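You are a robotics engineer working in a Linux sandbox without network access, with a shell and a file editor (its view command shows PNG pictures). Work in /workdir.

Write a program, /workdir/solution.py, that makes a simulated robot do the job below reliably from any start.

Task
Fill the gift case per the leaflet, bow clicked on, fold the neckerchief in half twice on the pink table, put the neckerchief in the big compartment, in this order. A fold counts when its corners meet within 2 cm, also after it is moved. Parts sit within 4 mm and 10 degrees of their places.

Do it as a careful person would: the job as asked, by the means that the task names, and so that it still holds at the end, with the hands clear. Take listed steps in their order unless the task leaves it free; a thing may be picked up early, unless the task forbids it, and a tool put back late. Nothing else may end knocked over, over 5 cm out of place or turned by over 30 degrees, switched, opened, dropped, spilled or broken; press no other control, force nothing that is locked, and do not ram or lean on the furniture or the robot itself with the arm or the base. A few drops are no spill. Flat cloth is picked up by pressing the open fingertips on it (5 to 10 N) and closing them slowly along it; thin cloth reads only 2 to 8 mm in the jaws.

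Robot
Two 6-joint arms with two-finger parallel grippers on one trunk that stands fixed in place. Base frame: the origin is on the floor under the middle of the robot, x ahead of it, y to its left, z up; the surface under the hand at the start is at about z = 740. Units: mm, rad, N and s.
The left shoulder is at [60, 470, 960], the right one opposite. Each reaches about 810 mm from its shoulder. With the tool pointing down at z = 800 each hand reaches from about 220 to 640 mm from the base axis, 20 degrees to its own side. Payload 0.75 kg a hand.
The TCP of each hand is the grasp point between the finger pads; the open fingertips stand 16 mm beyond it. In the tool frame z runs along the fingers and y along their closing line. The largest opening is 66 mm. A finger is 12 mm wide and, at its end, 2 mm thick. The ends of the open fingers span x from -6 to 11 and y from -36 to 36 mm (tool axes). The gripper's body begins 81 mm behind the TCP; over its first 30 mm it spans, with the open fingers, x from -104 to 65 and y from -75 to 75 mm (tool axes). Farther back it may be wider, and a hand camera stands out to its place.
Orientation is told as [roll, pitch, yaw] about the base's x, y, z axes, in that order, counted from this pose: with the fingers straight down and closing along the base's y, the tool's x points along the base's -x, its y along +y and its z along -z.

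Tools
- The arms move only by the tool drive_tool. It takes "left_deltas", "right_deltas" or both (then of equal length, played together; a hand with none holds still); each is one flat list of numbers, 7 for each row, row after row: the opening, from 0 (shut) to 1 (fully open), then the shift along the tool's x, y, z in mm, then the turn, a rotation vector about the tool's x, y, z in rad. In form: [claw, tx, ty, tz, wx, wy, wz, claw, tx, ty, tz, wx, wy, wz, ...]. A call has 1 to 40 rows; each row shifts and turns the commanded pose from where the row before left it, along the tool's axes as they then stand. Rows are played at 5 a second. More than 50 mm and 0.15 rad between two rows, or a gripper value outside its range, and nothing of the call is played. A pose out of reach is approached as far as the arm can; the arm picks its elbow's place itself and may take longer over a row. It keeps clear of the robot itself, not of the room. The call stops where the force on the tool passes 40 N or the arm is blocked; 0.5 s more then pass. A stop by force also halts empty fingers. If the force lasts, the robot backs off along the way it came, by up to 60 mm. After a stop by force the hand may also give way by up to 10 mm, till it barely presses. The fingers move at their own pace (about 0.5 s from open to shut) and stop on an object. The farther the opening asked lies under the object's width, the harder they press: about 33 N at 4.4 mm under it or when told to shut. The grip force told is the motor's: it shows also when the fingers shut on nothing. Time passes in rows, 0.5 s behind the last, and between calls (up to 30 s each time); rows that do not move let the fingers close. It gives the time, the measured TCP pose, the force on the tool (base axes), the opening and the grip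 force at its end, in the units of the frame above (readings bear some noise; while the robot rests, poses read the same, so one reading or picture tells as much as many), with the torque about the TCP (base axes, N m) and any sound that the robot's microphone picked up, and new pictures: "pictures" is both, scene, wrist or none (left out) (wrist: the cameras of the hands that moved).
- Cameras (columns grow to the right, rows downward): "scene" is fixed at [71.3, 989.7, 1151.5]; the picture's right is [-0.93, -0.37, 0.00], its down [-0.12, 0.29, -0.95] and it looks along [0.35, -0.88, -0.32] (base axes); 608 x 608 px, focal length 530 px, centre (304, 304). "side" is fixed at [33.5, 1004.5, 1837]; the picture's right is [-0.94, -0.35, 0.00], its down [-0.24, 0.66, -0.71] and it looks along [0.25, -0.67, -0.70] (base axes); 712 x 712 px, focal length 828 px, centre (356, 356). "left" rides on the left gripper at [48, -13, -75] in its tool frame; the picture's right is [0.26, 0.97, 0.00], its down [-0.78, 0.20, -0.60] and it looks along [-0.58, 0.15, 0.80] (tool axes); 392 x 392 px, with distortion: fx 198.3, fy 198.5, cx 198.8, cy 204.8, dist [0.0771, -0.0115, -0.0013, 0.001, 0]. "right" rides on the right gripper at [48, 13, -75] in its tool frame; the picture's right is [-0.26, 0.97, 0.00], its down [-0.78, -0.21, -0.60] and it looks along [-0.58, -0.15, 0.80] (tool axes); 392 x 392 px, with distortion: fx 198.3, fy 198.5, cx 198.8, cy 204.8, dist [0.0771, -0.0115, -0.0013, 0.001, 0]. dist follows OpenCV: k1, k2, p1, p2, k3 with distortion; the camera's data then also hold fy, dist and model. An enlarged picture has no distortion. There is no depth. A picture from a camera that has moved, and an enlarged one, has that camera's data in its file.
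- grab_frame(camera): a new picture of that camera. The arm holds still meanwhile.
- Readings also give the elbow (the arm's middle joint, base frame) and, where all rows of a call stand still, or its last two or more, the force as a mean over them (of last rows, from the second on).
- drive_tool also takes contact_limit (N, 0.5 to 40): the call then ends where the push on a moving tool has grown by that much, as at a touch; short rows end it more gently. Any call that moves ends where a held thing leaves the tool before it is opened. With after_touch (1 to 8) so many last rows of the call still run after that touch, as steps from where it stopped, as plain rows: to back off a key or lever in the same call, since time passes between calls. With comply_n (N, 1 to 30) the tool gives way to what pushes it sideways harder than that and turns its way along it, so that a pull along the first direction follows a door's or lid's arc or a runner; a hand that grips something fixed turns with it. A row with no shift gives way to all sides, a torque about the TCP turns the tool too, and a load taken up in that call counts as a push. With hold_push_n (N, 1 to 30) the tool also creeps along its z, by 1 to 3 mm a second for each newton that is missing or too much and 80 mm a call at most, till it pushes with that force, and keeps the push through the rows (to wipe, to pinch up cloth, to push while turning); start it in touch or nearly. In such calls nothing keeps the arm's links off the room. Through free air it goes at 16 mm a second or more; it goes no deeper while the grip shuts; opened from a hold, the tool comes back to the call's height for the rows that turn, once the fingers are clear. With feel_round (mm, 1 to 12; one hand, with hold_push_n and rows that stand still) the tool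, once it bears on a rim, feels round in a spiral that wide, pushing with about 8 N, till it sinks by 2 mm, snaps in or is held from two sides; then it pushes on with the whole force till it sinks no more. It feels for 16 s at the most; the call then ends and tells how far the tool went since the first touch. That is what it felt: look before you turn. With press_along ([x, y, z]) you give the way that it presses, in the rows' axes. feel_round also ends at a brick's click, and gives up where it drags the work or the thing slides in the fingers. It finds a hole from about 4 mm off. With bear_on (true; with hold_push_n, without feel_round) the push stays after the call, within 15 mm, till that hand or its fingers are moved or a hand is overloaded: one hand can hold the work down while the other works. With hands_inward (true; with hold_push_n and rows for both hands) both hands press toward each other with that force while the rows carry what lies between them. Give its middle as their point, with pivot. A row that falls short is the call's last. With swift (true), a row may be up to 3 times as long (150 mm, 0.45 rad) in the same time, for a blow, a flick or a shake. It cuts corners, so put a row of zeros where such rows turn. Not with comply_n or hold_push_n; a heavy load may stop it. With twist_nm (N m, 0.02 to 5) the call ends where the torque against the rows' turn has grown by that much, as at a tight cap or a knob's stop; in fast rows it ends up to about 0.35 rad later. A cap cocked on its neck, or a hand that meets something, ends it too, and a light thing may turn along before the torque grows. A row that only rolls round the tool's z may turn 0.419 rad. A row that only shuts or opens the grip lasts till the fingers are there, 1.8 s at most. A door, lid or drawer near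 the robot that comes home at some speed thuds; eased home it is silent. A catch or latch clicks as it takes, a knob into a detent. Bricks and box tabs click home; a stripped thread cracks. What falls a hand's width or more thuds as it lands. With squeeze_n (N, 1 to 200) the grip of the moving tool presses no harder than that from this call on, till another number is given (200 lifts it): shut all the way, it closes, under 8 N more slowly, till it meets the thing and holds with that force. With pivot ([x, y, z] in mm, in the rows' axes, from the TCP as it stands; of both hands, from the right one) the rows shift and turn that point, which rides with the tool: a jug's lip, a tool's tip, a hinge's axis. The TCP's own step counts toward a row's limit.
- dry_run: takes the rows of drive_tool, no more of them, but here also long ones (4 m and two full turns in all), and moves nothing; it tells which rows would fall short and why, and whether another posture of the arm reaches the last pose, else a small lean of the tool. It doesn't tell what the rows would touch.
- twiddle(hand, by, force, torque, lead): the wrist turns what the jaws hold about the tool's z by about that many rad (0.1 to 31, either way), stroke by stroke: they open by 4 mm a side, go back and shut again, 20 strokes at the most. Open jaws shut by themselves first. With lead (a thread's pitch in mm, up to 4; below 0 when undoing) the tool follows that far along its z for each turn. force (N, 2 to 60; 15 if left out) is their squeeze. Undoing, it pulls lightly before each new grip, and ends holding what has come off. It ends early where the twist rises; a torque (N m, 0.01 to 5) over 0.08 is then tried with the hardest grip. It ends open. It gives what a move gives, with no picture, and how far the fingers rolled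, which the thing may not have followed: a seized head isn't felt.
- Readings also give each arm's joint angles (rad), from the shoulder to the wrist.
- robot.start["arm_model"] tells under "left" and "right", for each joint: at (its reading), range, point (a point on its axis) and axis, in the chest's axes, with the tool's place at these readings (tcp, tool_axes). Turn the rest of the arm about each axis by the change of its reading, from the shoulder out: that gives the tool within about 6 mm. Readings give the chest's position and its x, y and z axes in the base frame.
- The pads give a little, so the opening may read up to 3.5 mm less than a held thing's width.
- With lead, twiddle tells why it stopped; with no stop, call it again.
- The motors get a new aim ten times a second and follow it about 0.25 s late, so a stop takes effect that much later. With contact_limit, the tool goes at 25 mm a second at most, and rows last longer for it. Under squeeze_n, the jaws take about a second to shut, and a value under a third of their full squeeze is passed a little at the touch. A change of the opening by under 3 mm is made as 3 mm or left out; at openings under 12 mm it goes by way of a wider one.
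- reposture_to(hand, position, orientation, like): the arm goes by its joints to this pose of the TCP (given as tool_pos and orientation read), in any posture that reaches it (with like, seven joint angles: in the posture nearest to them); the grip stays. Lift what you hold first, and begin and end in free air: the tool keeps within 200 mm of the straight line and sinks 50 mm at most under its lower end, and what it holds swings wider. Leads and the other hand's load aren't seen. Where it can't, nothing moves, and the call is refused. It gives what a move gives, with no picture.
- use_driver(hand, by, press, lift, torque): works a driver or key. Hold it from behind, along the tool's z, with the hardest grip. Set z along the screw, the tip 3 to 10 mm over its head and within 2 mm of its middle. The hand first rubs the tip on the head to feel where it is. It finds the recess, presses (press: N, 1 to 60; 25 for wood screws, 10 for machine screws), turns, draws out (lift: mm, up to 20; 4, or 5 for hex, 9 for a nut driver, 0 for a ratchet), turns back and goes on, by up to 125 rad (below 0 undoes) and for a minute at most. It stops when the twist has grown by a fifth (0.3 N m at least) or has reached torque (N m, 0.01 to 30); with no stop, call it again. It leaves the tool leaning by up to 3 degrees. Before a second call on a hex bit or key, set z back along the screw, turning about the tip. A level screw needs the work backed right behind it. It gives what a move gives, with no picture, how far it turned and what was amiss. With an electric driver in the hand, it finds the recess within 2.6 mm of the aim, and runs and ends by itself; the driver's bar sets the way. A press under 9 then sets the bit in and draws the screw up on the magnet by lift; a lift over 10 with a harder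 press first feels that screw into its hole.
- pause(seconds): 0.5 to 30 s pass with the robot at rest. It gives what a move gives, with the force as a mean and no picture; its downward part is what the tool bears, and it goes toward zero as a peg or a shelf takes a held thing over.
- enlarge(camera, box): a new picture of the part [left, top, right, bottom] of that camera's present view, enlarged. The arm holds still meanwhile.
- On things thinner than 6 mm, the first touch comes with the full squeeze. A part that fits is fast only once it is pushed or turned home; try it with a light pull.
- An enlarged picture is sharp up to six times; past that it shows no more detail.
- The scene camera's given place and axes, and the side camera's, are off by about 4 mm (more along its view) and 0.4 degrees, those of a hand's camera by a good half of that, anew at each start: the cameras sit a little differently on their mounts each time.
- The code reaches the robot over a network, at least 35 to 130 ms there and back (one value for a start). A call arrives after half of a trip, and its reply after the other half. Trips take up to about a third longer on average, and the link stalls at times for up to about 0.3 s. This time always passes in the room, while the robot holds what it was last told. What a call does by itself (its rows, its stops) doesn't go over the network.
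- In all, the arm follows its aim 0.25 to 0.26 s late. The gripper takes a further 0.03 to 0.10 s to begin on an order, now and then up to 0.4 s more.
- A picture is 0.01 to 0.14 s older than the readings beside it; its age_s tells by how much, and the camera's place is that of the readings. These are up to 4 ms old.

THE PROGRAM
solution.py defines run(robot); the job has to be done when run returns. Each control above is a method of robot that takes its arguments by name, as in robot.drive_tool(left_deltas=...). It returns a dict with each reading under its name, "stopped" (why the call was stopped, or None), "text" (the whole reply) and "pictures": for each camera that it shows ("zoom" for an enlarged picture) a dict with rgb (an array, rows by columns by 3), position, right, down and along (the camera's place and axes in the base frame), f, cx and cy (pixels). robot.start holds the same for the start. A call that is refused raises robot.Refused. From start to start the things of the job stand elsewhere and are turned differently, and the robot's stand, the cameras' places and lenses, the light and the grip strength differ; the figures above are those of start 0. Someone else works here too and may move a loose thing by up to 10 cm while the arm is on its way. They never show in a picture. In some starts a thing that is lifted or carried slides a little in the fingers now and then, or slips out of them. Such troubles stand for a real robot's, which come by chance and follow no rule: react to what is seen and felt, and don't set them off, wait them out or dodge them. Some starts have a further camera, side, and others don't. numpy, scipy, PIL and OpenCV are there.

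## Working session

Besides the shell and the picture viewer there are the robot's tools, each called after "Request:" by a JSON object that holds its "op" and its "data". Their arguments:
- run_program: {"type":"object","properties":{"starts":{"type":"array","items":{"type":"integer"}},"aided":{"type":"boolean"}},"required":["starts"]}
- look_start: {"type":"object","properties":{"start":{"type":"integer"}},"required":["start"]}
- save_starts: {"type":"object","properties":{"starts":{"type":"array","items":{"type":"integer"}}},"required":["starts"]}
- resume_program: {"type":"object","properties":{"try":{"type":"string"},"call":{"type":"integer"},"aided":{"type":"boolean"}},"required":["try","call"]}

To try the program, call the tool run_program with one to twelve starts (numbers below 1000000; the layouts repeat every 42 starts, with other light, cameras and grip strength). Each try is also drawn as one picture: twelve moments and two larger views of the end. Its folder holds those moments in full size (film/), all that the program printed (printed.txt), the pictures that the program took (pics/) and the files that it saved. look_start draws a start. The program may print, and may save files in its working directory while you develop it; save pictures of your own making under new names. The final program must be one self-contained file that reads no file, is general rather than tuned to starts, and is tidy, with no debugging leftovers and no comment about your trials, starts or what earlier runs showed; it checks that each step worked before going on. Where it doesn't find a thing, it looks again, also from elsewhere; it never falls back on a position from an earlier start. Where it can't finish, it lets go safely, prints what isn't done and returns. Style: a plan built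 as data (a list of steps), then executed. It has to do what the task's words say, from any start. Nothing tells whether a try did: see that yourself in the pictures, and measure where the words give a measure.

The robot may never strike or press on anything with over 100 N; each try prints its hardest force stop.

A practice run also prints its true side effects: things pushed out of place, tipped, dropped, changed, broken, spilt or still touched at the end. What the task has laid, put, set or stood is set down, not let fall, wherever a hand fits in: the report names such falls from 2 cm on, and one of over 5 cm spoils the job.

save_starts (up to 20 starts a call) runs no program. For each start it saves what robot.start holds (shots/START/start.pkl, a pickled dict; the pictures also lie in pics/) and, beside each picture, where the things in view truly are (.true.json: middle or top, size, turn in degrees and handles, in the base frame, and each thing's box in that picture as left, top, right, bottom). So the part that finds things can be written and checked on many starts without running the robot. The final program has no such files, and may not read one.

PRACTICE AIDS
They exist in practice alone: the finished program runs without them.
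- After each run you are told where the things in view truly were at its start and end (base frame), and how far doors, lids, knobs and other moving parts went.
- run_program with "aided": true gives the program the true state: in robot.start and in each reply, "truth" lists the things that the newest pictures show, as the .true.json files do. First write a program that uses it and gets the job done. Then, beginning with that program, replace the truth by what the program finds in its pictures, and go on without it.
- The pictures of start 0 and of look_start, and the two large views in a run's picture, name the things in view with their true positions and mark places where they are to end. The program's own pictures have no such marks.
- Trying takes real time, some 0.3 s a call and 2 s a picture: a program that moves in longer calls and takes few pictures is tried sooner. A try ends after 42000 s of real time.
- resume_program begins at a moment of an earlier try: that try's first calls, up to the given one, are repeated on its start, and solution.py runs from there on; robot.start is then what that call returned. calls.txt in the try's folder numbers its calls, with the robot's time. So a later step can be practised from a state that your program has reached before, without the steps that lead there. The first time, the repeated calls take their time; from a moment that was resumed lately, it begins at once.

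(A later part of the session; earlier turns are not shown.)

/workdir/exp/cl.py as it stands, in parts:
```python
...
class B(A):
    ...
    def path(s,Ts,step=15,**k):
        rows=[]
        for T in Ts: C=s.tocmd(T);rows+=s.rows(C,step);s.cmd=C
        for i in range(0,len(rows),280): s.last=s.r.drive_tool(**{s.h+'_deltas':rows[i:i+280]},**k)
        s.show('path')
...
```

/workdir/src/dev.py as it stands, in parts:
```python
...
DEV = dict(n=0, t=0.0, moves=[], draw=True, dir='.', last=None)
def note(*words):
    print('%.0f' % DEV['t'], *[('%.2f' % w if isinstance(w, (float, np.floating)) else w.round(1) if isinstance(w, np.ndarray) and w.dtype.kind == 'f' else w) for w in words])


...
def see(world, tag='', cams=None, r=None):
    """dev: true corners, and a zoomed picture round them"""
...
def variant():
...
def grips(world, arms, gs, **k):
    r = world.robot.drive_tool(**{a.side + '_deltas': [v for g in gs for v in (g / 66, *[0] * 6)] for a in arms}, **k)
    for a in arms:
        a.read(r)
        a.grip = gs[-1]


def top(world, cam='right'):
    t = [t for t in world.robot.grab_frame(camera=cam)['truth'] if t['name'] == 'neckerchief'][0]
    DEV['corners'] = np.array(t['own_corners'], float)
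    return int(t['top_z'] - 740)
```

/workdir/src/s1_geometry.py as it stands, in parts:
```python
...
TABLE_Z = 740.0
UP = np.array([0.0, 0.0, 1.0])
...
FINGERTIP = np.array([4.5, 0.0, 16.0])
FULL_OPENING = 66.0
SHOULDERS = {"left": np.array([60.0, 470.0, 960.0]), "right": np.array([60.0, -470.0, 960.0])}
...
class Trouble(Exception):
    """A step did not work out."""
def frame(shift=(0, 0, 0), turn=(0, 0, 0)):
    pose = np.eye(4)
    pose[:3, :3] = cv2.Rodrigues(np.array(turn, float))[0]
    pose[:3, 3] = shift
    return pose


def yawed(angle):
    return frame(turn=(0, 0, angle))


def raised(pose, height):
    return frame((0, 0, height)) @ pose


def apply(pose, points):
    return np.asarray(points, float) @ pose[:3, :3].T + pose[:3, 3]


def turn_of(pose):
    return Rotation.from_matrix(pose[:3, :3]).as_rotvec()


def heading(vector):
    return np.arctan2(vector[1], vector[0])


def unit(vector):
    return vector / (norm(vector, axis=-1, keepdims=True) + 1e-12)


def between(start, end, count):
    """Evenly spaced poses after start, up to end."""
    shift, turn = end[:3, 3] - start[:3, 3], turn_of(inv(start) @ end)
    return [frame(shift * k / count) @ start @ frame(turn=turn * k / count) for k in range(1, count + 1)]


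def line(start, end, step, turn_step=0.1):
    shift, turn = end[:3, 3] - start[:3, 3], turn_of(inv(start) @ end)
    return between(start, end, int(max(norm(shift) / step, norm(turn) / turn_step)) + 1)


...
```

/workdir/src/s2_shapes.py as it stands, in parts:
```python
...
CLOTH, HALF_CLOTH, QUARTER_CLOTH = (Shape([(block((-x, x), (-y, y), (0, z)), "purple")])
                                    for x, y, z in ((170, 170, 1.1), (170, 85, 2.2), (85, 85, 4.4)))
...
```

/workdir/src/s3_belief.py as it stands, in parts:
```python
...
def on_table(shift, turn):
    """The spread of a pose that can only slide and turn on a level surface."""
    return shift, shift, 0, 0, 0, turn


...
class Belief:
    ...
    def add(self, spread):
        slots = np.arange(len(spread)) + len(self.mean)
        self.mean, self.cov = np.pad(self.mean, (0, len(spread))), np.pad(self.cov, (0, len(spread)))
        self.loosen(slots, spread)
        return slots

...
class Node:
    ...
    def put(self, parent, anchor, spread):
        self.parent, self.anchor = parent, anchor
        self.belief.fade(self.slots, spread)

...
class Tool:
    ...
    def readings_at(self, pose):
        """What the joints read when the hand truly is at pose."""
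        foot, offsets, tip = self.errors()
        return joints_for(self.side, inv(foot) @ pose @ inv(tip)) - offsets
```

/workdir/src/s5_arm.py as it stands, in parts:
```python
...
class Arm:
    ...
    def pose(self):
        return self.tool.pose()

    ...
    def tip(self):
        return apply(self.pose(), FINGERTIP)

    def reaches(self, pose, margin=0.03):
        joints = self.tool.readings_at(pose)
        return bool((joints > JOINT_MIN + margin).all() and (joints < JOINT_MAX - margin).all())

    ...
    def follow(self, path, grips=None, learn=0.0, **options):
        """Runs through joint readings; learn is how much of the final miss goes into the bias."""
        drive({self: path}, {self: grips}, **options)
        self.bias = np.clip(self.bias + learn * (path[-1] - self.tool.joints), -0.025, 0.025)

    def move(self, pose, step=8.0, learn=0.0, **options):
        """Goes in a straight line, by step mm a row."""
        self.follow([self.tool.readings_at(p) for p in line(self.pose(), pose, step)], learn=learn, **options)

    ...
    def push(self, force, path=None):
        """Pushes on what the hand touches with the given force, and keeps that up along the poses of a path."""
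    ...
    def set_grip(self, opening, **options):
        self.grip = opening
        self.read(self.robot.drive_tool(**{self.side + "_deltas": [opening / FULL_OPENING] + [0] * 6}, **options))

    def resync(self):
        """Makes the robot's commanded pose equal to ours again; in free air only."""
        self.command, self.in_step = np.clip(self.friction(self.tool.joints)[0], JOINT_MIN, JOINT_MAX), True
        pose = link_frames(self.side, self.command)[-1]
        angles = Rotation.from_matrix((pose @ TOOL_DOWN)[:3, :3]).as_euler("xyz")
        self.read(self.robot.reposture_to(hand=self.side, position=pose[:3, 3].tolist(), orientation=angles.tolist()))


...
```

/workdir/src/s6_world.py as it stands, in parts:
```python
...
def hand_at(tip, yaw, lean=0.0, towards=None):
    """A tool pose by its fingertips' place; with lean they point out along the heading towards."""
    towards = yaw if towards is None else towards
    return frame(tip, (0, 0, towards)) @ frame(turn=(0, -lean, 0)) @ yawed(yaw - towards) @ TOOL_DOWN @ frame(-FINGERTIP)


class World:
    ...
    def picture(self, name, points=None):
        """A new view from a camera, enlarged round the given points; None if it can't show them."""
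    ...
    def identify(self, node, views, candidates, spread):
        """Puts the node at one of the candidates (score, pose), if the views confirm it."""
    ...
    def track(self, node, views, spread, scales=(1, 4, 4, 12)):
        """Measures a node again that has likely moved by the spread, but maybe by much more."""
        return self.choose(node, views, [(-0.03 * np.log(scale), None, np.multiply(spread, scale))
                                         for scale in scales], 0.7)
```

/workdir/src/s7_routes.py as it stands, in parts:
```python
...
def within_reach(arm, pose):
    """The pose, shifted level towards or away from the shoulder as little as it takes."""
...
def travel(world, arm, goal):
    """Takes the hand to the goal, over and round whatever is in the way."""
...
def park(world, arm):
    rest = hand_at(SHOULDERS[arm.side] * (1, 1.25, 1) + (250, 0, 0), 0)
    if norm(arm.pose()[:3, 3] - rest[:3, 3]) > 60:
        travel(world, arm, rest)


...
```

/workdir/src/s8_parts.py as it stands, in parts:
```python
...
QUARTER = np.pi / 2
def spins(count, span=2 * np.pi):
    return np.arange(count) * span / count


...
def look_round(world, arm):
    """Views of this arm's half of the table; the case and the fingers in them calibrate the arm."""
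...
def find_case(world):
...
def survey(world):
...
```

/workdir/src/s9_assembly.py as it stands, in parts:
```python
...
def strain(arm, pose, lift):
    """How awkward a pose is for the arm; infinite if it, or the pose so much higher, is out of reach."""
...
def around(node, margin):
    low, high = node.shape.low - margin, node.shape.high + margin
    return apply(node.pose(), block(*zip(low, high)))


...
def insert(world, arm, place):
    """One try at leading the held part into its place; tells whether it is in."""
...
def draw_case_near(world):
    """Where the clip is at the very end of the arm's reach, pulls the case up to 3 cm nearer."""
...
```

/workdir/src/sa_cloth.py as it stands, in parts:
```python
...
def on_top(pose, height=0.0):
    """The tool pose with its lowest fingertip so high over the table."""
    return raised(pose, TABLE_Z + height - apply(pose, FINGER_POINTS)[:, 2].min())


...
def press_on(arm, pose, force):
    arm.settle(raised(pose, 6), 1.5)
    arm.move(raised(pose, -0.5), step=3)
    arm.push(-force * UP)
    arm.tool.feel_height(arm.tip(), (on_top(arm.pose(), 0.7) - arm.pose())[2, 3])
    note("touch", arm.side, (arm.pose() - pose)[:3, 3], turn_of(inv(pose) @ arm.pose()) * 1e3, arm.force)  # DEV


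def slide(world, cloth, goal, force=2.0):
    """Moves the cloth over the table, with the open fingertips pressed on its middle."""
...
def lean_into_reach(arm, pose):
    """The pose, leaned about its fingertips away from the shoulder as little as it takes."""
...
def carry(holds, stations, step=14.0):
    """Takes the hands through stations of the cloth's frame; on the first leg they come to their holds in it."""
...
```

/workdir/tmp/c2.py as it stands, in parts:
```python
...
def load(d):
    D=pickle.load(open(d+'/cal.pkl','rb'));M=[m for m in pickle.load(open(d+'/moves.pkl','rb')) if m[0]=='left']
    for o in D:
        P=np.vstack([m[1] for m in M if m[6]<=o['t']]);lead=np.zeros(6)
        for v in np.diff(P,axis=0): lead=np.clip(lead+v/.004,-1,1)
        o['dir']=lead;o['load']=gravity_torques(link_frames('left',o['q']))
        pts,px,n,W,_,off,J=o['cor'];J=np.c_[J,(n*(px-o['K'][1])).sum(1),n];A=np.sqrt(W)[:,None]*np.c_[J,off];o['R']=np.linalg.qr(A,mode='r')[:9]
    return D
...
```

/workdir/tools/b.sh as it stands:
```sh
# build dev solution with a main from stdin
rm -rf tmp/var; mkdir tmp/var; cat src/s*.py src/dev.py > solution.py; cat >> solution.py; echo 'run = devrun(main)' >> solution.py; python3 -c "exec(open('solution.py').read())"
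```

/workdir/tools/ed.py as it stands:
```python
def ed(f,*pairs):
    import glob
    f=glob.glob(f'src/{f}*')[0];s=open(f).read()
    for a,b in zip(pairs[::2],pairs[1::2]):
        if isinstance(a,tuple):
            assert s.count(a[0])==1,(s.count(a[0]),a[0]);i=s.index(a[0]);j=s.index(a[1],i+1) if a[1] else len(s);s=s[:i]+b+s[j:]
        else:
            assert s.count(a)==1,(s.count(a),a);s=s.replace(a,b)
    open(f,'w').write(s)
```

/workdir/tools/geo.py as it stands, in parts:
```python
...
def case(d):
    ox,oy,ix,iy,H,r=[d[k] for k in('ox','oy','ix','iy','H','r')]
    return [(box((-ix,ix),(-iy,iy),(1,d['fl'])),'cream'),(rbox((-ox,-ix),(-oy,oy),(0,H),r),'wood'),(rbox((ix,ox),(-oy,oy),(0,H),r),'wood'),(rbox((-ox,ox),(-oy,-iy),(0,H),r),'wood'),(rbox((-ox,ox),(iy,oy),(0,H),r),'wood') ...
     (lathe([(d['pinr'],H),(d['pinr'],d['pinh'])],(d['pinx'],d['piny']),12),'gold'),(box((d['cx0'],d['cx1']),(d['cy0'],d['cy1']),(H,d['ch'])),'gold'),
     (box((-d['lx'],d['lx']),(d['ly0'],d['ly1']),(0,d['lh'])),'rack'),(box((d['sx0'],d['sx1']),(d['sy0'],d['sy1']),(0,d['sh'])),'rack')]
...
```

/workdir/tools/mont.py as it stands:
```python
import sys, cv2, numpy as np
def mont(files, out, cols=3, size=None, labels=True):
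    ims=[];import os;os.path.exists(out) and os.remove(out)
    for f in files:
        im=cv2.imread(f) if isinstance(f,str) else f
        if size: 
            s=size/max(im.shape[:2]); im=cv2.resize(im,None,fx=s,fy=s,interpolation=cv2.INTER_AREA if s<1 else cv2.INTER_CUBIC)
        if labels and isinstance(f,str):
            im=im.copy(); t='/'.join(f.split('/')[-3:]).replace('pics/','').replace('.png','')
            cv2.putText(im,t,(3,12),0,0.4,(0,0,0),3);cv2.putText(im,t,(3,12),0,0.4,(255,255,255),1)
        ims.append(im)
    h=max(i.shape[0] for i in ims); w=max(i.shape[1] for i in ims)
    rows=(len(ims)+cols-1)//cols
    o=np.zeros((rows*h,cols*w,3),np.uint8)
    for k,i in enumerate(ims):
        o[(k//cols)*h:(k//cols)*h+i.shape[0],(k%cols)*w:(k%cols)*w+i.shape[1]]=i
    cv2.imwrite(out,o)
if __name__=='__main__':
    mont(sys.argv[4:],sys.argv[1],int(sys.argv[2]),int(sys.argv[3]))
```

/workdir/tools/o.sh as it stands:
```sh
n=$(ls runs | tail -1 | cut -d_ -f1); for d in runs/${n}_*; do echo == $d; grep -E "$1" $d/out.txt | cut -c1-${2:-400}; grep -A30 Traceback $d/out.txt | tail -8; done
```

Request:
{"op": "run_program", "data": {"starts": [0,1,15], "aided": true}}

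```text
start 0: the program ran to its end; ended at 518 s after 293 calls; force stops 2, the hardest at 56 N; side effects: none; picture: runs/034_start0/film.png
truly, at the start (base frame, mm): long divider middle [478.0, 289.0, 759.0], turned 167.0 degrees; short divider middle [285.0, 333.0, 765.0], turned -90.0 degrees; short divider middle [285.0, 297.0, 765.0], turned -90.0 degrees; short divider middle [285.0, 261.0, 765.0], turned -90.0 degrees; greeting card middle [285.0, 369.0, 767.0], turned 0.0 degrees; soap box middle [436.0, 408.0, 779.0], turned 125.0 degrees; rose water bottle middle [622.0, 142.0, 785.0], turned 11.0 degrees; amber oil bottle middle [340.0, 460.0, 785.0], turned 117.0 degrees; incense box middle [641.0, 432.0, 779.0], turned -112.0 degrees; red bow middle [688.0, 268.0, 752.0], turned 171.0 degrees; neckerchief middle [443.0, -317.0, 740.0], its own corners [[266.0, -155.0, 740.0], [281.0, -494.0, 740.0], [620.0, -479.0, 740.0], [605.0, -140.0, 740.0]], 100% lying open; pink table top [580.0, -70.0, 740.0], turned -90.0 degrees; big compartment top [447.0, 45.0, 746.0], turned -90.0 degrees; gift case middle [415.0, 45.0, 765.0], turned -90.0 degrees
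truly, at the end (base frame, mm): long divider middle [478.0, 289.0, 759.0], turned 167.0 degrees; short divider middle [285.0, 333.0, 765.0], turned -90.0 degrees; short divider middle [285.0, 297.0, 765.0], turned -90.0 degrees; short divider middle [285.0, 261.0, 765.0], turned -90.0 degrees; greeting card middle [285.0, 369.0, 767.0], turned 0.0 degrees; soap box middle [436.0, 408.0, 779.0], turned 125.0 degrees; rose water bottle middle [622.0, 142.0, 785.0], turned 11.0 degrees; amber oil bottle middle [340.0, 460.0, 785.0], turned 117.0 degrees; incense box middle [641.0, 432.0, 779.0], turned -112.0 degrees; red bow middle [688.0, 268.0, 752.0], turned 171.0 degrees; neckerchief middle [518.0, -243.0, 743.0], its own corners [[411.0, -62.0, 740.0], [355.0, -390.0, 740.0], [623.0, -432.0, 740.0], [660.0, -100.0, 740.0]], 79% lying open; pink table top [580.0, -70.0, 740.0], turned -90.0 degrees; big compartment top [447.0, 45.0, 746.0], turned -90.0 degrees; gift case middle [415.0, 45.0, 765.0], turned -90.0 degrees; gift case leaflet middle [770.0, -20.0, 873.0], turned -90.0 degrees

start 1: the program ran to its end; ended at 481 s after 281 calls; force stops 0; side effects: none; picture: runs/034_start1/film.png
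truly, at the start (base frame, mm): long divider middle [415.0, 202.0, 765.0], turned 0.0 degrees; short divider middle [285.0, 333.0, 765.0], turned -90.0 degrees; short divider middle [285.0, 297.0, 765.0], turned -90.0 degrees; short divider middle [285.0, 261.0, 765.0], turned -90.0 degrees; greeting card middle [285.0, 369.0, 767.0], turned 0.0 degrees; soap box middle [642.0, 387.0, 779.0], turned -51.0 degrees; rose water bottle middle [327.0, 462.0, 785.0], turned -22.0 degrees; amber oil bottle middle [364.0, 338.0, 785.0], turned 147.0 degrees; incense box middle [543.0, 365.0, 779.0], turned -153.0 degrees; red bow middle [650.0, 154.0, 752.0], turned 178.0 degrees; neckerchief middle [415.0, -256.0, 740.0], its own corners [[257.0, -75.0, 740.0], [234.0, -414.0, 740.0], [573.0, -437.0, 740.0], [596.0, -98.0, 740.0]], 100% lying open; pink table top [580.0, -70.0, 740.0], turned -90.0 degrees; big compartment top [447.0, 45.0, 746.0], turned -90.0 degrees; gift case middle [415.0, 45.0, 765.0], turned -90.0 degrees
truly, at the end (base frame, mm): long divider middle [415.0, 202.0, 765.0], turned 0.0 degrees; short divider middle [285.0, 333.0, 765.0], turned -90.0 degrees; short divider middle [285.0, 297.0, 765.0], turned -90.0 degrees; short divider middle [285.0, 261.0, 765.0], turned -90.0 degrees; greeting card middle [285.0, 369.0, 767.0], turned 0.0 degrees; soap box middle [642.0, 387.0, 779.0], turned -51.0 degrees; rose water bottle middle [327.0, 462.0, 785.0], turned -22.0 degrees; amber oil bottle middle [364.0, 338.0, 785.0], turned 147.0 degrees; incense box middle [543.0, 365.0, 779.0], turned -153.0 degrees; red bow middle [650.0, 154.0, 752.0], turned 178.0 degrees; neckerchief middle [394.0, -305.0, 743.0], its own corners [[248.0, -156.0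, 740.0], [288.0, -469.0, 740.0], [551.0, -447.0, 753.0], [491.0, -118.0, 740.0]], 75% lying open; pink table top [580.0, -70.0, 740.0], turned -90.0 degrees; big compartment top [447.0, 45.0, 746.0], turned -90.0 degrees; gift case middle [415.0, 45.0, 765.0], turned -90.0 degrees; gift case leaflet middle [800.0, -11.0, 873.0], turned -89.0 degrees

start 15: the program ran to its end; ended at 528 s after 302 calls; force stops 2, the hardest at 52 N; side effects: none; picture: runs/034_start15/film.png
truly, at the start (base frame, mm): long divider middle [415.0, 202.0, 765.0], turned 0.0 degrees; short divider middle [285.0, 333.0, 765.0], turned -90.0 degrees; short divider middle [285.0, 297.0, 765.0], turned -90.0 degrees; short divider middle [285.0, 261.0, 765.0], turned -90.0 degrees; greeting card middle [285.0, 369.0, 767.0], turned 0.0 degrees; soap box middle [363.0, 285.0, 779.0], turned -167.0 degrees; rose water bottle middle [553.0, 192.0, 785.0], turned -76.0 degrees; amber oil bottle middle [384.0, 429.0, 785.0], turned -11.0 degrees; incense box middle [482.0, 398.0, 779.0], turned 25.0 degrees; red bow middle [695.0, 371.0, 752.0], turned -23.0 degrees; neckerchief middle [421.0, -315.0, 740.0], its own corners [[247.0, -149.0, 740.0], [255.0, -489.0, 740.0], [595.0, -481.0, 740.0], [587.0, -141.0, 740.0]], 100% lying open; pink table top [580.0, -70.0, 740.0], turned -90.0 degrees; big compartment top [447.0, 45.0, 746.0], turned -90.0 degrees; gift case middle [415.0, 45.0, 765.0], turned -90.0 degrees
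truly, at the end (base frame, mm): long divider middle [415.0, 202.0, 765.0], turned 0.0 degrees; short divider middle [285.0, 333.0, 765.0], turned -90.0 degrees; short divider middle [285.0, 297.0, 765.0], turned -90.0 degrees; short divider middle [285.0, 261.0, 765.0], turned -90.0 degrees; greeting card middle [285.0, 369.0, 767.0], turned 0.0 degrees; soap box middle [363.0, 285.0, 779.0], turned -167.0 degrees; rose water bottle middle [553.0, 192.0, 785.0], turned -76.0 degrees; amber oil bottle middle [384.0, 429.0, 785.0], turned -11.0 degrees; incense box middle [482.0, 398.0, 779.0], turned 25.0 degrees; red bow middle [695.0, 371.0, 752.0], turned -23.0 degrees; neckerchief middle [430.0, -313.0, 743.0], its own corners [[240.0, -195.0, 743.0], [357.0, -509.0, 740.0], [628.0, -423.0, 740.0], [501.0, -110.0, 740.0]], 82% lying open; pink table top [580.0, -70.0, 740.0], turned -90.0 degrees; big compartment top [447.0, 45.0, 746.0], turned -90.0 degrees; gift case middle [415.0, 45.0, 765.0], turned -90.0 degrees; gift case leaflet middle [812.0, -68.0, 873.0], turned -87.0 degrees
```

```bash
cd /workdir; sh tools/o.sh 'TEST|STOP' 120
```

```text
== runs/034_start0
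46 TEST (1, 7, 1, 0.4) before 0 tops [0, 0, 0, 0] took [1, -1] op 0.00 F 12
69 TEST (1, 7, 4, 0.4) before 0 tops [0, 0, 2, 14] took [-29, -36] op 1.70 F 7
138 TEST (10, 7, 1, 0.4) before 13 tops [13, 15, 18, 20] took [2, -23] op 0.00 F 6
198 TEST (10, 7, 4, 0.4) before 19 tops [19, 20, 24, 24] took [-71, -46] op 1.60 F 10
266 TEST (1, 7, 4, 0.4) before 20 tops [20, 20, 20, 20] took [-31, -14] op 0.00 F 5
338 TEST (10, 7, 1, 0.4) before 20 tops [20, 20, 20, 20] took [-22, -66] op 0.00 F -1
397 TEST (10, 7, 4, 0.4) before 20 tops [22, 21, 23, 23] took [-39, -20] op 1.60 F 1
472 TEST (1, 7, 1, 0.4) before 26 tops [26, 26, 26, 26] took [-23, -64] op 0.00 F -1
== runs/034_start1
46 TEST (1, 7, 4, 0.4) before 0 tops [0, 0, 0, 0] took [0, 0] op 0.00 F 16
80 TEST (10, 7, 1, 0.4) before 0 tops [0, 0, 0, 12] took [-29, -31] op 0.00 F 9
134 TEST (10, 7, 4, 0.4) before 6 tops [6, 7, 18, 18] took [-31, -29] op 1.80 F 10
214 TEST (1, 7, 1, 0.4) before 21 tops [21, 21, 21, 21] took [-35, -30] op 0.00 F 14
265 TEST (10, 7, 1, 0.4) before 21 tops [22, 22, 21, 20] took [-72, -15] op 0.00 F 17
315 TEST (10, 7, 4, 0.4) before 19 tops [19, 19, 19, 20] took [-22, -62] op 1.60 F 10
379 TEST (1, 7, 1, 0.4) before 19 tops [19, 19, 19, 19] took [-37, -38] op 0.00 F 9
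429 TEST (1, 7, 4, 0.4) before 20 tops [20, 20, 20, 20] took [-49, -44] op 0.00 F 8
== runs/034_start15
48 TEST (10, 7, 1, 0.4) before 0 tops [0, 14, 17, 21] took [-30, -25] op 1.60 F 12
98 TEST (10, 7, 4, 0.4) before 16 tops [17, 17, 26, 28] took [-31, -36] op 1.60 F 10
162 TEST (1, 7, 1, 0.4) before 25 tops [24, 24, 24, 24] took [-29, -28] op 0.00 F 9
211 TEST (1, 7, 4, 0.4) before 23 tops [23, 23, 23, 23] took [-32, -33] op 0.00 F 10
279 TEST (10, 7, 4, 0.4) before 23 tops [23, 23, 23, 23] took [-29, -24] op 0.00 F 5
353 TEST (1, 7, 1, 0.4) before 23 tops [23, 23, 23, 23] took [-16, -46] op 0.00 F -1
412 TEST (1, 7, 4, 0.4) before 23 tops [23, 23, 23, 23] took [-38, -15] op 0.00 F 0
482 TEST (10, 7, 1, 0.4) before 23 tops [23, 23, 23, 23] took [-9, -55] op 0.00 F -1
```

```bash
cd /workdir; python3 - <<'E'
import pickle,numpy as np
for s in (0,15):
    L=pickle.load(open(f'runs/034_start{s}/log.pkl','rb'))
    for i,(n,k,r) in enumerate(L):
        if r.get('stopped'):
            print(s,i,(np.array(k['right_deltas'])[::7]*66).round()[[0,-1]],r['stopped'][:90],r['right_tool_pos'],r['right_ft_force'],r['right_opening'],L[i-2][2].get('right_ft_force'))
E
cat > tmp/common.py <<'E'
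close = lambda a, b=0: np.r_[np.linspace(a, b, int(abs(a - b) / 3.6) + 1)[1:], b]
def local(tip, yaw, lean=0, roll=0):
    return frame(tip, (0, 0, yaw)) @ frame(turn=(roll, 0, 0)) @ raised(on_top(hand_at((0, 0, 0), 0, lean)), -740)

def shot(world, tag):
    top(world, 'side')
    c = np.array([a.tip() for a in world.arms.values() if a.tip()[2] < 950] or [DEV['corners'].mean(0)])
    return see(world, tag, ['scene'], np.r_[DEV['corners'] + 25, DEV['corners'] - 25, c + 40, c - 40, c - (0, 0, 1) * (c - 740), DEV.get('also', c)])

def quick(robot):
    world = World(robot); DEV['draw'] = False
    L, R = world.arms['left'], world.arms['right']
    for a in (L, R): a.resync()
    find_case(world); views = look_round(world, R)
    top(world, 'side'); c = DEV['corners']; T = frame((*c.mean(0)[:2], 740), (0, 0, heading(c[2] - c[1] + c[3] - c[0])))
    cloth = world.add('neckerchief', CLOTH); world.identify(cloth, views + [world.picture(n) for n in world.fixed_cameras], [(1, T)], on_table(8, 0.03))
    return world, cloth, cloth.pose() @ inv(T), L, R

def straddle(world, arm, point, inward, op=36, out=8, force=4, roll=1.2):
    """frame: x inward at the edge point"""
    E = frame((*point[:2], 740), (0, 0, inward))
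    hs = [local((op / 2 - out, 0, 0), s * -QUARTER, 0, s * np.radians(roll)) for s in (1, -1)]
    P = min((E @ h for h in hs), key=lambda p: strain(arm, p, 30))
    for k in range(3):
        arm.grip = op; travel(world, arm, raised(P, 30)); press_on(arm, P, force)
        grips(world, [arm], close(op), squeeze_n=200); o = arm.tool.opening; t = top(world)
        try: arm.move(raised(P, 12))
        except Trouble: pass
        note('TEST straddle', o, arm.tool.opening, t)
        if arm.tool.opening > 0.5: return E, inv(E) @ P
    raise Trouble('no grasp')
E
cat > tmp/main9.py <<'E'
def over(world, R, a, b, inward, h, tag, op=36, roll=0.7):
    E, hold = straddle(world, R, a, inward, op); P = E @ hold; tip = apply(P, FINGERTIP)
    d = unit((b - a) * (1, 1, 0)); n = E[:3, 0]; end = (b * (1, 1, 0) + 740 * UP) + (n - 2 * d * (n @ d)) * (op - 12)
    poses = []
    for s in np.linspace(0, 1, 37)[1:]:
        p = tip + (end - tip) * s + UP * (10 + h * min(1, 3 * s, 3 * (1 - s)))
        poses.append(lean_into_reach(R, frame(p, np.cross(UP, d) * roll * max(0, 2 * s - 1)) @ frame(-tip) @ P))
    for part in np.split(np.array(poses), 3):
        R.follow([R.tool.readings_at(p) for p in part]); shot(world, tag)
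    R.set_grip(12); R.move(R.pose() @ frame((0, 0, -20))); R.move(frame(d * 25 + 5 * UP) @ R.pose()); R.move(within_reach(R, raised(R.pose(), 100)), step=20)
    c = shot(world, tag + 'free'); note('GAPS', [int(norm(c[i] - c[j])) for i, j in itertools.combinations(range(4), 2)])

def main(robot):
    v = variant(); world, cloth, M, L, R = quick(robot)
    slide(world, cloth, frame((440, -330, 740))); top(world, 'side'); c = apply(M, DEV['corners']); DEV['also'] = c.mean(0)[None]
    if v < 2:
        over(world, R, (c[1] + c[2]) / 2, (c[0] + c[3]) / 2, heading(c[0] - c[1]), (50, 120)[v], 'mid')
    else:
        over(world, R, c[2], c[3], heading(c[0] - c[2]), (50, 120)[v - 2], 'cor', 44)
E
cat tmp/common.py tmp/main9.py | sh tools/b.sh
```

```text
0 38 [ 6. 66.] stopped in row 6 (right hand): the force on the tool passed its limit at 53 N (the reading [431.6, -477.6, 762.4] [-7.9, -0.4, 11.4] 34.8 [-1.1, 0.1, 12.0]
0 163 [ 6. 66.] stopped in row 8 (right hand): the force on the tool passed its limit at 56 N (the reading [431.7, -398.7, 763.6] [0.6, -0.7, 5.0] 44.6 [5.6, -0.9, 5.4]
15 138 [ 6. 66.] stopped in row 11 (right hand): the force on the tool passed its limit at 52 N (the readin [399.0, -147.7, 759.8] [-1.8, -3.4, 5.5] 65.0 [-3.3, -2.7, 10.6]
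15 172 [ 6. 66.] stopped in row 9 (right hand): the force on the tool passed its limit at 51 N (the reading [425.4, -474.4, 762.6] [-5.0, -0.4, 7.1] 53.4 [3.1, 0.3, 5.9]
```

Request:
{"op": "run_program", "data": {"starts": [1,3,7,15], "aided": true}}

```text
start 1: the program ran to its end; ended at 69 s after 47 calls; force stops 0; side effects: none; picture: runs/035_start1/film.png
truly, at the start (base frame, mm): long divider middle [415.0, 202.0, 765.0], turned 0.0 degrees; short divider middle [285.0, 333.0, 765.0], turned -90.0 degrees; short divider middle [285.0, 297.0, 765.0], turned -90.0 degrees; short divider middle [285.0, 261.0, 765.0], turned -90.0 degrees; greeting card middle [285.0, 369.0, 767.0], turned 0.0 degrees; soap box middle [642.0, 387.0, 779.0], turned -51.0 degrees; rose water bottle middle [327.0, 462.0, 785.0], turned -22.0 degrees; amber oil bottle middle [364.0, 338.0, 785.0], turned 147.0 degrees; incense box middle [543.0, 365.0, 779.0], turned -153.0 degrees; red bow middle [650.0, 154.0, 752.0], turned 178.0 degrees; neckerchief middle [415.0, -256.0, 740.0], its own corners [[257.0, -75.0, 740.0], [234.0, -414.0, 740.0], [573.0, -437.0, 740.0], [596.0, -98.0, 740.0]], 100% lying open; pink table top [580.0, -70.0, 740.0], turned -90.0 degrees; big compartment top [447.0, 45.0, 746.0], turned -90.0 degrees; gift case middle [415.0, 45.0, 765.0], turned -90.0 degrees
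truly, at the end (base frame, mm): long divider middle [415.0, 202.0, 765.0], turned 0.0 degrees; short divider middle [285.0, 333.0, 765.0], turned -90.0 degrees; short divider middle [285.0, 297.0, 765.0], turned -90.0 degrees; short divider middle [285.0, 261.0, 765.0], turned -90.0 degrees; greeting card middle [285.0, 369.0, 767.0], turned 0.0 degrees; soap box middle [642.0, 387.0, 779.0], turned -51.0 degrees; rose water bottle middle [327.0, 462.0, 785.0], turned -22.0 degrees; amber oil bottle middle [364.0, 338.0, 785.0], turned 147.0 degrees; incense box middle [543.0, 365.0, 779.0], turned -153.0 degrees; red bow middle [650.0, 154.0, 752.0], turned 178.0 degrees; neckerchief middle [490.0, -264.0, 744.0], its own corners [[282.0, -228.0, 740.0], [352.0, -394.0, 740.0], [588.0, -187.0, 745.0], [581.0, -65.0, 740.0]], 69% lying open; pink table top [580.0, -70.0, 740.0], turned -90.0 degrees; big compartment top [447.0, 45.0, 746.0], turned -90.0 degrees; gift case leaflet middle [800.0, -11.0, 873.0], turned -89.0 degrees; gift case middle [415.0, 45.0, 765.0], turned -90.0 degrees

start 3: the program ran to its end; ended at 80 s after 48 calls; force stops 0; side effects: none; picture: runs/035_start3/film.png
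truly, at the start (base frame, mm): long divider middle [468.0, 384.0, 759.0], turned -105.0 degrees; short divider middle [285.0, 333.0, 765.0], turned -90.0 degrees; short divider middle [285.0, 297.0, 765.0], turned -90.0 degrees; short divider middle [285.0, 261.0, 765.0], turned -90.0 degrees; greeting card middle [285.0, 369.0, 767.0], turned 0.0 degrees; soap box middle [658.0, 245.0, 779.0], turned 167.0 degrees; rose water bottle middle [659.0, 353.0, 785.0], turned -116.0 degrees; amber oil bottle middle [554.0, 239.0, 785.0], turned -101.0 degrees; incense box middle [275.0, 497.0, 779.0], turned 113.0 degrees; red bow middle [359.0, 325.0, 752.0], turned -66.0 degrees; neckerchief middle [482.0, -276.0, 740.0], its own corners [[321.0, -97.0, 740.0], [303.0, -437.0, 740.0], [643.0, -455.0, 740.0], [661.0, -115.0, 740.0]], 100% lying open; pink table top [580.0, -70.0, 740.0], turned -90.0 degrees; big compartment top [447.0, 45.0, 746.0], turned -90.0 degrees; gift case middle [415.0, 45.0, 765.0], turned -90.0 degrees
truly, at the end (base frame, mm): long divider middle [468.0, 384.0, 759.0], turned -105.0 degrees; short divider middle [285.0, 333.0, 765.0], turned -90.0 degrees; short divider middle [285.0, 297.0, 765.0], turned -90.0 degrees; short divider middle [285.0, 261.0, 765.0], turned -90.0 degrees; greeting card middle [285.0, 369.0, 767.0], turned 0.0 degrees; soap box middle [658.0, 245.0, 779.0], turned 167.0 degrees; rose water bottle middle [659.0, 353.0, 785.0], turned -116.0 degrees; amber oil bottle middle [554.0, 239.0, 785.0], turned -101.0 degrees; incense box middle [275.0, 497.0, 779.0], turned 113.0 degrees; red bow middle [359.0, 325.0, 752.0], turned -66.0 degrees; neckerchief middle [438.0, -250.0, 745.0], its own corners [[263.0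, -157.0, 740.0], [456.0, -328.0, 761.0], [450.0, -286.0, 741.0], [603.0, -155.0, 740.0]], 51% lying open; pink table top [580.0, -70.0, 740.0], turned -90.0 degrees; big compartment top [446.0, 45.0, 746.0], turned -90.0 degrees; gift case middle [415.0, 45.0, 765.0], turned -90.0 degrees; gift case leaflet middle [781.0, -74.0, 873.0], turned -79.0 degrees

start 7: the program ran to its end; ended at 70 s after 48 calls; force stops 0; side effects: none; picture: runs/035_start7/film.png
truly, at the start (base frame, mm): long divider middle [415.0, 202.0, 765.0], turned 0.0 degrees; short divider middle [285.0, 333.0, 765.0], turned -90.0 degrees; short divider middle [285.0, 297.0, 765.0], turned -90.0 degrees; short divider middle [285.0, 261.0, 765.0], turned -90.0 degrees; greeting card middle [285.0, 369.0, 767.0], turned 0.0 degrees; soap box middle [471.0, 279.0, 779.0], turned 174.0 degrees; rose water bottle middle [379.0, 380.0, 785.0], turned -135.0 degrees; amber oil bottle middle [669.0, 220.0, 785.0], turned -114.0 degrees; incense box middle [470.0, 474.0, 779.0], turned -65.0 degrees; red bow middle [510.0, 358.0, 752.0], turned -21.0 degrees; neckerchief middle [431.0, -298.0, 740.0], its own corners [[276.0, -114.0, 740.0], [247.0, -453.0, 740.0], [586.0, -482.0, 740.0], [615.0, -143.0, 740.0]], 100% lying open; pink table top [580.0, -70.0, 740.0], turned -90.0 degrees; big compartment top [447.0, 45.0, 746.0], turned -90.0 degrees; gift case middle [415.0, 45.0, 765.0], turned -90.0 degrees
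truly, at the end (base frame, mm): long divider middle [415.0, 202.0, 765.0], turned 0.0 degrees; short divider middle [285.0, 333.0, 765.0], turned -90.0 degrees; short divider middle [285.0, 297.0, 765.0], turned -90.0 degrees; short divider middle [285.0, 261.0, 765.0], turned -90.0 degrees; greeting card middle [285.0, 369.0, 767.0], turned 0.0 degrees; soap box middle [471.0, 279.0, 779.0], turned 174.0 degrees; rose water bottle middle [379.0, 380.0, 785.0], turned -135.0 degrees; amber oil bottle middle [669.0, 220.0, 785.0], turned -114.0 degrees; incense box middle [470.0, 474.0, 779.0], turned -65.0 degrees; red bow middle [510.0, 358.0, 752.0], turned -21.0 degrees; neckerchief middle [499.0, -252.0, 743.0], its own corners [[288.0, -221.0, 740.0], [365.0, -385.0, 740.0], [599.0, -181.0, 746.0], [581.0, -48.0, 740.0]], 71% lying open; pink table top [580.0, -70.0, 740.0], turned -90.0 degrees; big compartment top [447.0, 45.0, 746.0], turned -90.0 degrees; gift case leaflet middle [771.0, -46.0, 873.0], turned -81.0 degrees; gift case middle [415.0, 45.0, 765.0], turned -90.0 degrees

start 15: the program ran to its end; ended at 69 s after 47 calls; force stops 0; side effects: none; picture: runs/035_start15/film.png
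truly, at the start (base frame, mm): long divider middle [415.0, 202.0, 765.0], turned 0.0 degrees; short divider middle [285.0, 333.0, 765.0], turned -90.0 degrees; short divider middle [285.0, 297.0, 765.0], turned -90.0 degrees; short divider middle [285.0, 261.0, 765.0], turned -90.0 degrees; greeting card middle [285.0, 369.0, 767.0], turned 0.0 degrees; soap box middle [363.0, 285.0, 779.0], turned -167.0 degrees; rose water bottle middle [553.0, 192.0, 785.0], turned -76.0 degrees; amber oil bottle middle [384.0, 429.0, 785.0], turned -11.0 degrees; incense box middle [482.0, 398.0, 779.0], turned 25.0 degrees; red bow middle [695.0, 371.0, 752.0], turned -23.0 degrees; neckerchief middle [421.0, -315.0, 740.0], its own corners [[247.0, -149.0, 740.0], [255.0, -489.0, 740.0], [595.0, -481.0, 740.0], [587.0, -141.0, 740.0]], 100% lying open; pink table top [580.0, -70.0, 740.0], turned -90.0 degrees; big compartment top [447.0, 45.0, 746.0], turned -90.0 degrees; gift case middle [415.0, 45.0, 765.0], turned -90.0 degrees
truly, at the end (base frame, mm): long divider middle [415.0, 202.0, 765.0], turned 0.0 degrees; short divider middle [285.0, 333.0, 765.0], turned -90.0 degrees; short divider middle [285.0, 297.0, 765.0], turned -90.0 degrees; short divider middle [285.0, 261.0, 765.0], turned -90.0 degrees; greeting card middle [285.0, 369.0, 767.0], turned 0.0 degrees; soap box middle [363.0, 285.0, 779.0], turned -167.0 degrees; rose water bottle middle [553.0, 192.0, 785.0], turned -76.0 degrees; amber oil bottle middle [384.0, 429.0, 785.0], turned -11.0 degrees; incense box middle [482.0, 398.0, 779.0], turned 25.0 degrees; red bow middle [695.0, 371.0, 752.0], turned -23.0 degrees; neckerchief middle [428.0, -246.0, 747.0], its own corners [[251.0, -161.0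, 740.0], [395.0, -332.0, 767.0], [505.0, -308.0, 746.0], [591.0, -152.0, 740.0]], 48% lying open; pink table top [580.0, -70.0, 740.0], turned -90.0 degrees; big compartment top [447.0, 45.0, 746.0], turned -90.0 degrees; gift case middle [415.0, 45.0, 765.0], turned -90.0 degrees; gift case leaflet middle [812.0, -68.0, 873.0], turned -87.0 degrees
```

```bash
cd /workdir; sh tools/o.sh 'VARI|TEST|STOP|GAPS' 120; python3 tools/mont.py tmp/m.png 4 330 runs/035_*/c0*.jpg
```

```text
== runs/035_start1
0 VARIANT 3
53 TEST straddle 1.60 1.60 8
69 GAPS [180, 308, 340, 313, 400, 122]
== runs/035_start15
0 VARIANT 0
51 TEST straddle 1.60 1.60 22
68 GAPS [225, 293, 340, 114, 267, 178]
== runs/035_start3
0 VARIANT 1
62 TEST straddle 1.80 1.80 15
80 GAPS [258, 227, 340, 46, 227, 201]
== runs/035_start7
0 VARIANT 2
54 TEST straddle 2.70 1.40 9
70 GAPS [181, 313, 340, 310, 400, 134]
```

View /workdir/tmp/m.png

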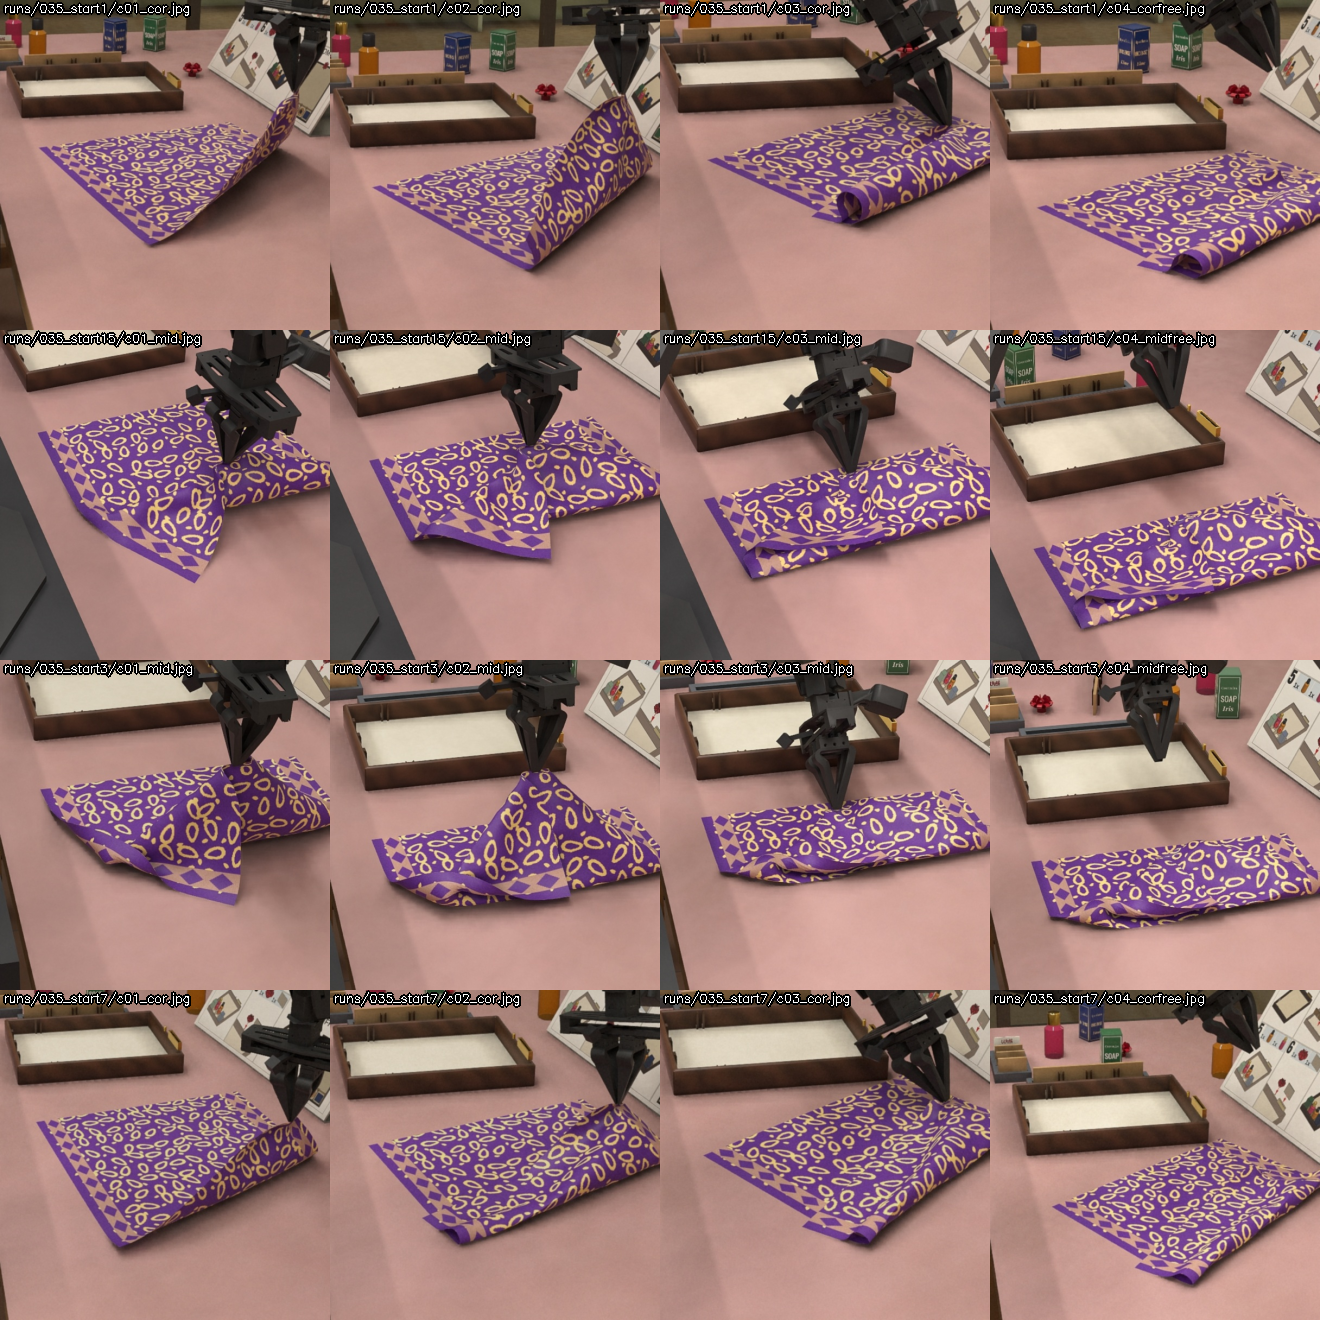

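```bash
cd /workdir; grep -h "SEE 1free" runs/027_start3/out.txt | cut -c1-150; python3 - <<'E'
import sys; sys.path.insert(0,'tools')
from ed import ed
ed('sa', ('def slide(','def lean_into'), '''def slide(world, cloth, goal, spot=(0, 0, 0), force=2.0):
    """Moves the cloth over the table, with the open fingertips pressed on a spot of it."""
    arm, start = world.arms["right"], cloth.pose()
    hands = [raised(on_top(hand_at(spot, yaw)), -TABLE_Z) for yaw in spins(8)]
    hand = min(hands, key=lambda hand: sum(strain(arm, pose @ hand, 30) for pose in [start] + between(start, goal, 6)))
    arm.grip = FULL_OPENING
    travel(world, arm, raised(start @ hand, 40))
    press_on(arm, start @ hand, force)
    arm.push(-force * UP, [pose @ hand for pose in line(start, goal, 6, 0.04)])
    note("slid", (arm.pose() - goal @ hand)[:3, 3], turn_of(inv(goal @ hand) @ arm.pose()) * 1e3, arm.force)  # DEV
    arm.move(raised(arm.pose(), 40))
    cloth.put(None, goal, on_table(6, 0.08))


''')
E
cat > tmp/main10.py <<'E'
def locate(world, cloth):
    B = cloth.pose()
    views = [world.picture(n) for n in ('left', 'right')] + [world.picture(n, around(cloth, 30)) for n in world.fixed_cameras]
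    note('track', world.track(cloth, [x for x in views if x], on_table(2, 0.01)), (inv(B) @ cloth.pose())[:2, 3], np.degrees(turn_of(inv(B) @ cloth.pose())[2]))
    return cloth.pose()

def corner_hand(arm, x, y, lean, roll=0):
    s = np.sign(SHOULDERS[arm.side][1])
    return frame((x, s * y, 0), (0, roll, 0)) @ raised(on_top(hand_at((0, 0, 0), s * QUARTER, -lean)), -740)

def take_side(world, cloth, end, tag, op=36, out=8):
    L, R = world.arms['left'], world.arms['right']; hx, hy = cloth.shape.high[:2]; B = cloth.pose()
    x = end * (hx + out - op / 2); least = {L: 0, R: 0.35 if hy < 100 else 0}; H = {}
    for a in (R, L):
        lean = next(l for l in np.arange(least[a], 1, 0.02) if a.reaches(B @ frame((3, -5, 30)) @ corner_hand(a, x, hy - 12, l), 0.05))
        H[a] = corner_hand(a, x, hy - 12, lean, end * 0.02); a.grip = op; note('lean', a.side, np.degrees(lean))
        travel(world, a, lean_into_reach(a, raised(B @ H[a], 80)))
    B = locate(world, cloth); c = shot(world, tag + 'flat')
    if tag == '1': DEV['M'] = B @ inv(frame((*c.mean(0)[:2], 740), (0, 0, heading(c[2] - c[1] + c[3] - c[0]))))
    todo = [R, L]
    for k in range(3):
        for a in todo:
            a.grip = op; a.move(raised(B @ H[a], 28), step=15); press_on(a, B @ H[a], 4)
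        grips(world, todo, close(op), squeeze_n=200); note('TEST', tag, L.tool.opening, R.tool.opening, top(world))
        todo = [a for a in H if a.tool.opening < 0.5]
        if not todo: break
        for a in todo: a.move(raised(a.pose(), 15))
        B = B @ frame((end * 10, 0, 0))
    shot(world, tag + 'held')
    return B @ frame((x, 0, 0)), {a: corner_hand(a, 0, hy - 13, least[a]) for a in H}

def release(world, holds, B, tag):
    grips(world, holds, [16, 16]); shot(world, tag + 'open')
    carry(holds, [B, B @ frame((30, 0, 6)), B @ frame((30, 0, 120))], 8)
    c = shot(world, tag + 'free')
    note('GAPS', [int(norm(c[i] - c[j])) for i, j in itertools.combinations(range(4), 2)], top(world))

def fold(world, cloth, v, tag):
    A, holds = take_side(world, cloth, -1, tag)
    h = (170, 190)[v % 2]; m = A @ frame((95, 0, 70 + 30 * (v % 2)))
    carry(holds, [A, raised(A, 50), raised(A, h)], 10); shot(world, tag + 'up')
    carry(holds, [raised(A, h), m], 10); c = apply(inv(A) @ DEV['M'], shot(world, tag + 'over'))
    far = c[c[:, 2] < 12][:, 0].mean() if tag == '1' else c[c[:, 2].argsort()[:2], 0].mean(); note('TEST far', far, c.round().tolist())
    B = A @ frame((far - 22, 0, 10)); carry(holds, [m, B], 8)
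    release(world, holds, B, tag)
    return A @ frame((far - 83, 0, 0))

def main(robot):
    v = variant()
    world = World(robot); DEV['draw'] = False; L, R = world.arms['left'], world.arms['right']
    survey(world); draw_case_near(world); park(world, L)
    cloth = next(n for n in world.things if n.name == 'neckerchief')
    cloth.anchor = cloth.anchor @ yawed(min(spins(4), key=lambda a: abs(turn_of(cloth.pose() @ yawed(a))[2])))
    edge = min(world.case.pose()[1, 3] - 107 - 24, 20)
    slide(world, cloth, frame((422, edge - 170, 740)))
    T = fold(world, cloth, v, '1')
    s = 1 if v < 2 else -1
    cloth.shape = HALF_CLOTH; cloth.put(None, T @ yawed(s * QUARTER), on_table(10, 0.05)); locate(world, cloth); park(world, L)
    # s=1: turns clockwise (crease to the left), led by the left end
    slide(world, cloth, frame((410, edge - 240 if s > 0 else edge - 130, 740)), (120, -s * 25, 0)); R.move(within_reach(R, raised(R.pose(), 120)), step=25); locate(world, cloth); shot(world, 'turned')
    slide(world, cloth, frame((422, edge - 85, 740)), (0, -s * 15, 0))
    T = fold(world, cloth, v, '2')
E
cat tmp/common.py tmp/main10.py | sh tools/b.sh
```

```text
153 SEE 1free [[274, -82, 1], [284, -421, 0], [282, -418, 0], [279, -78, 0]] 0.45 14.00 [20.3, 20.3] {}
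```

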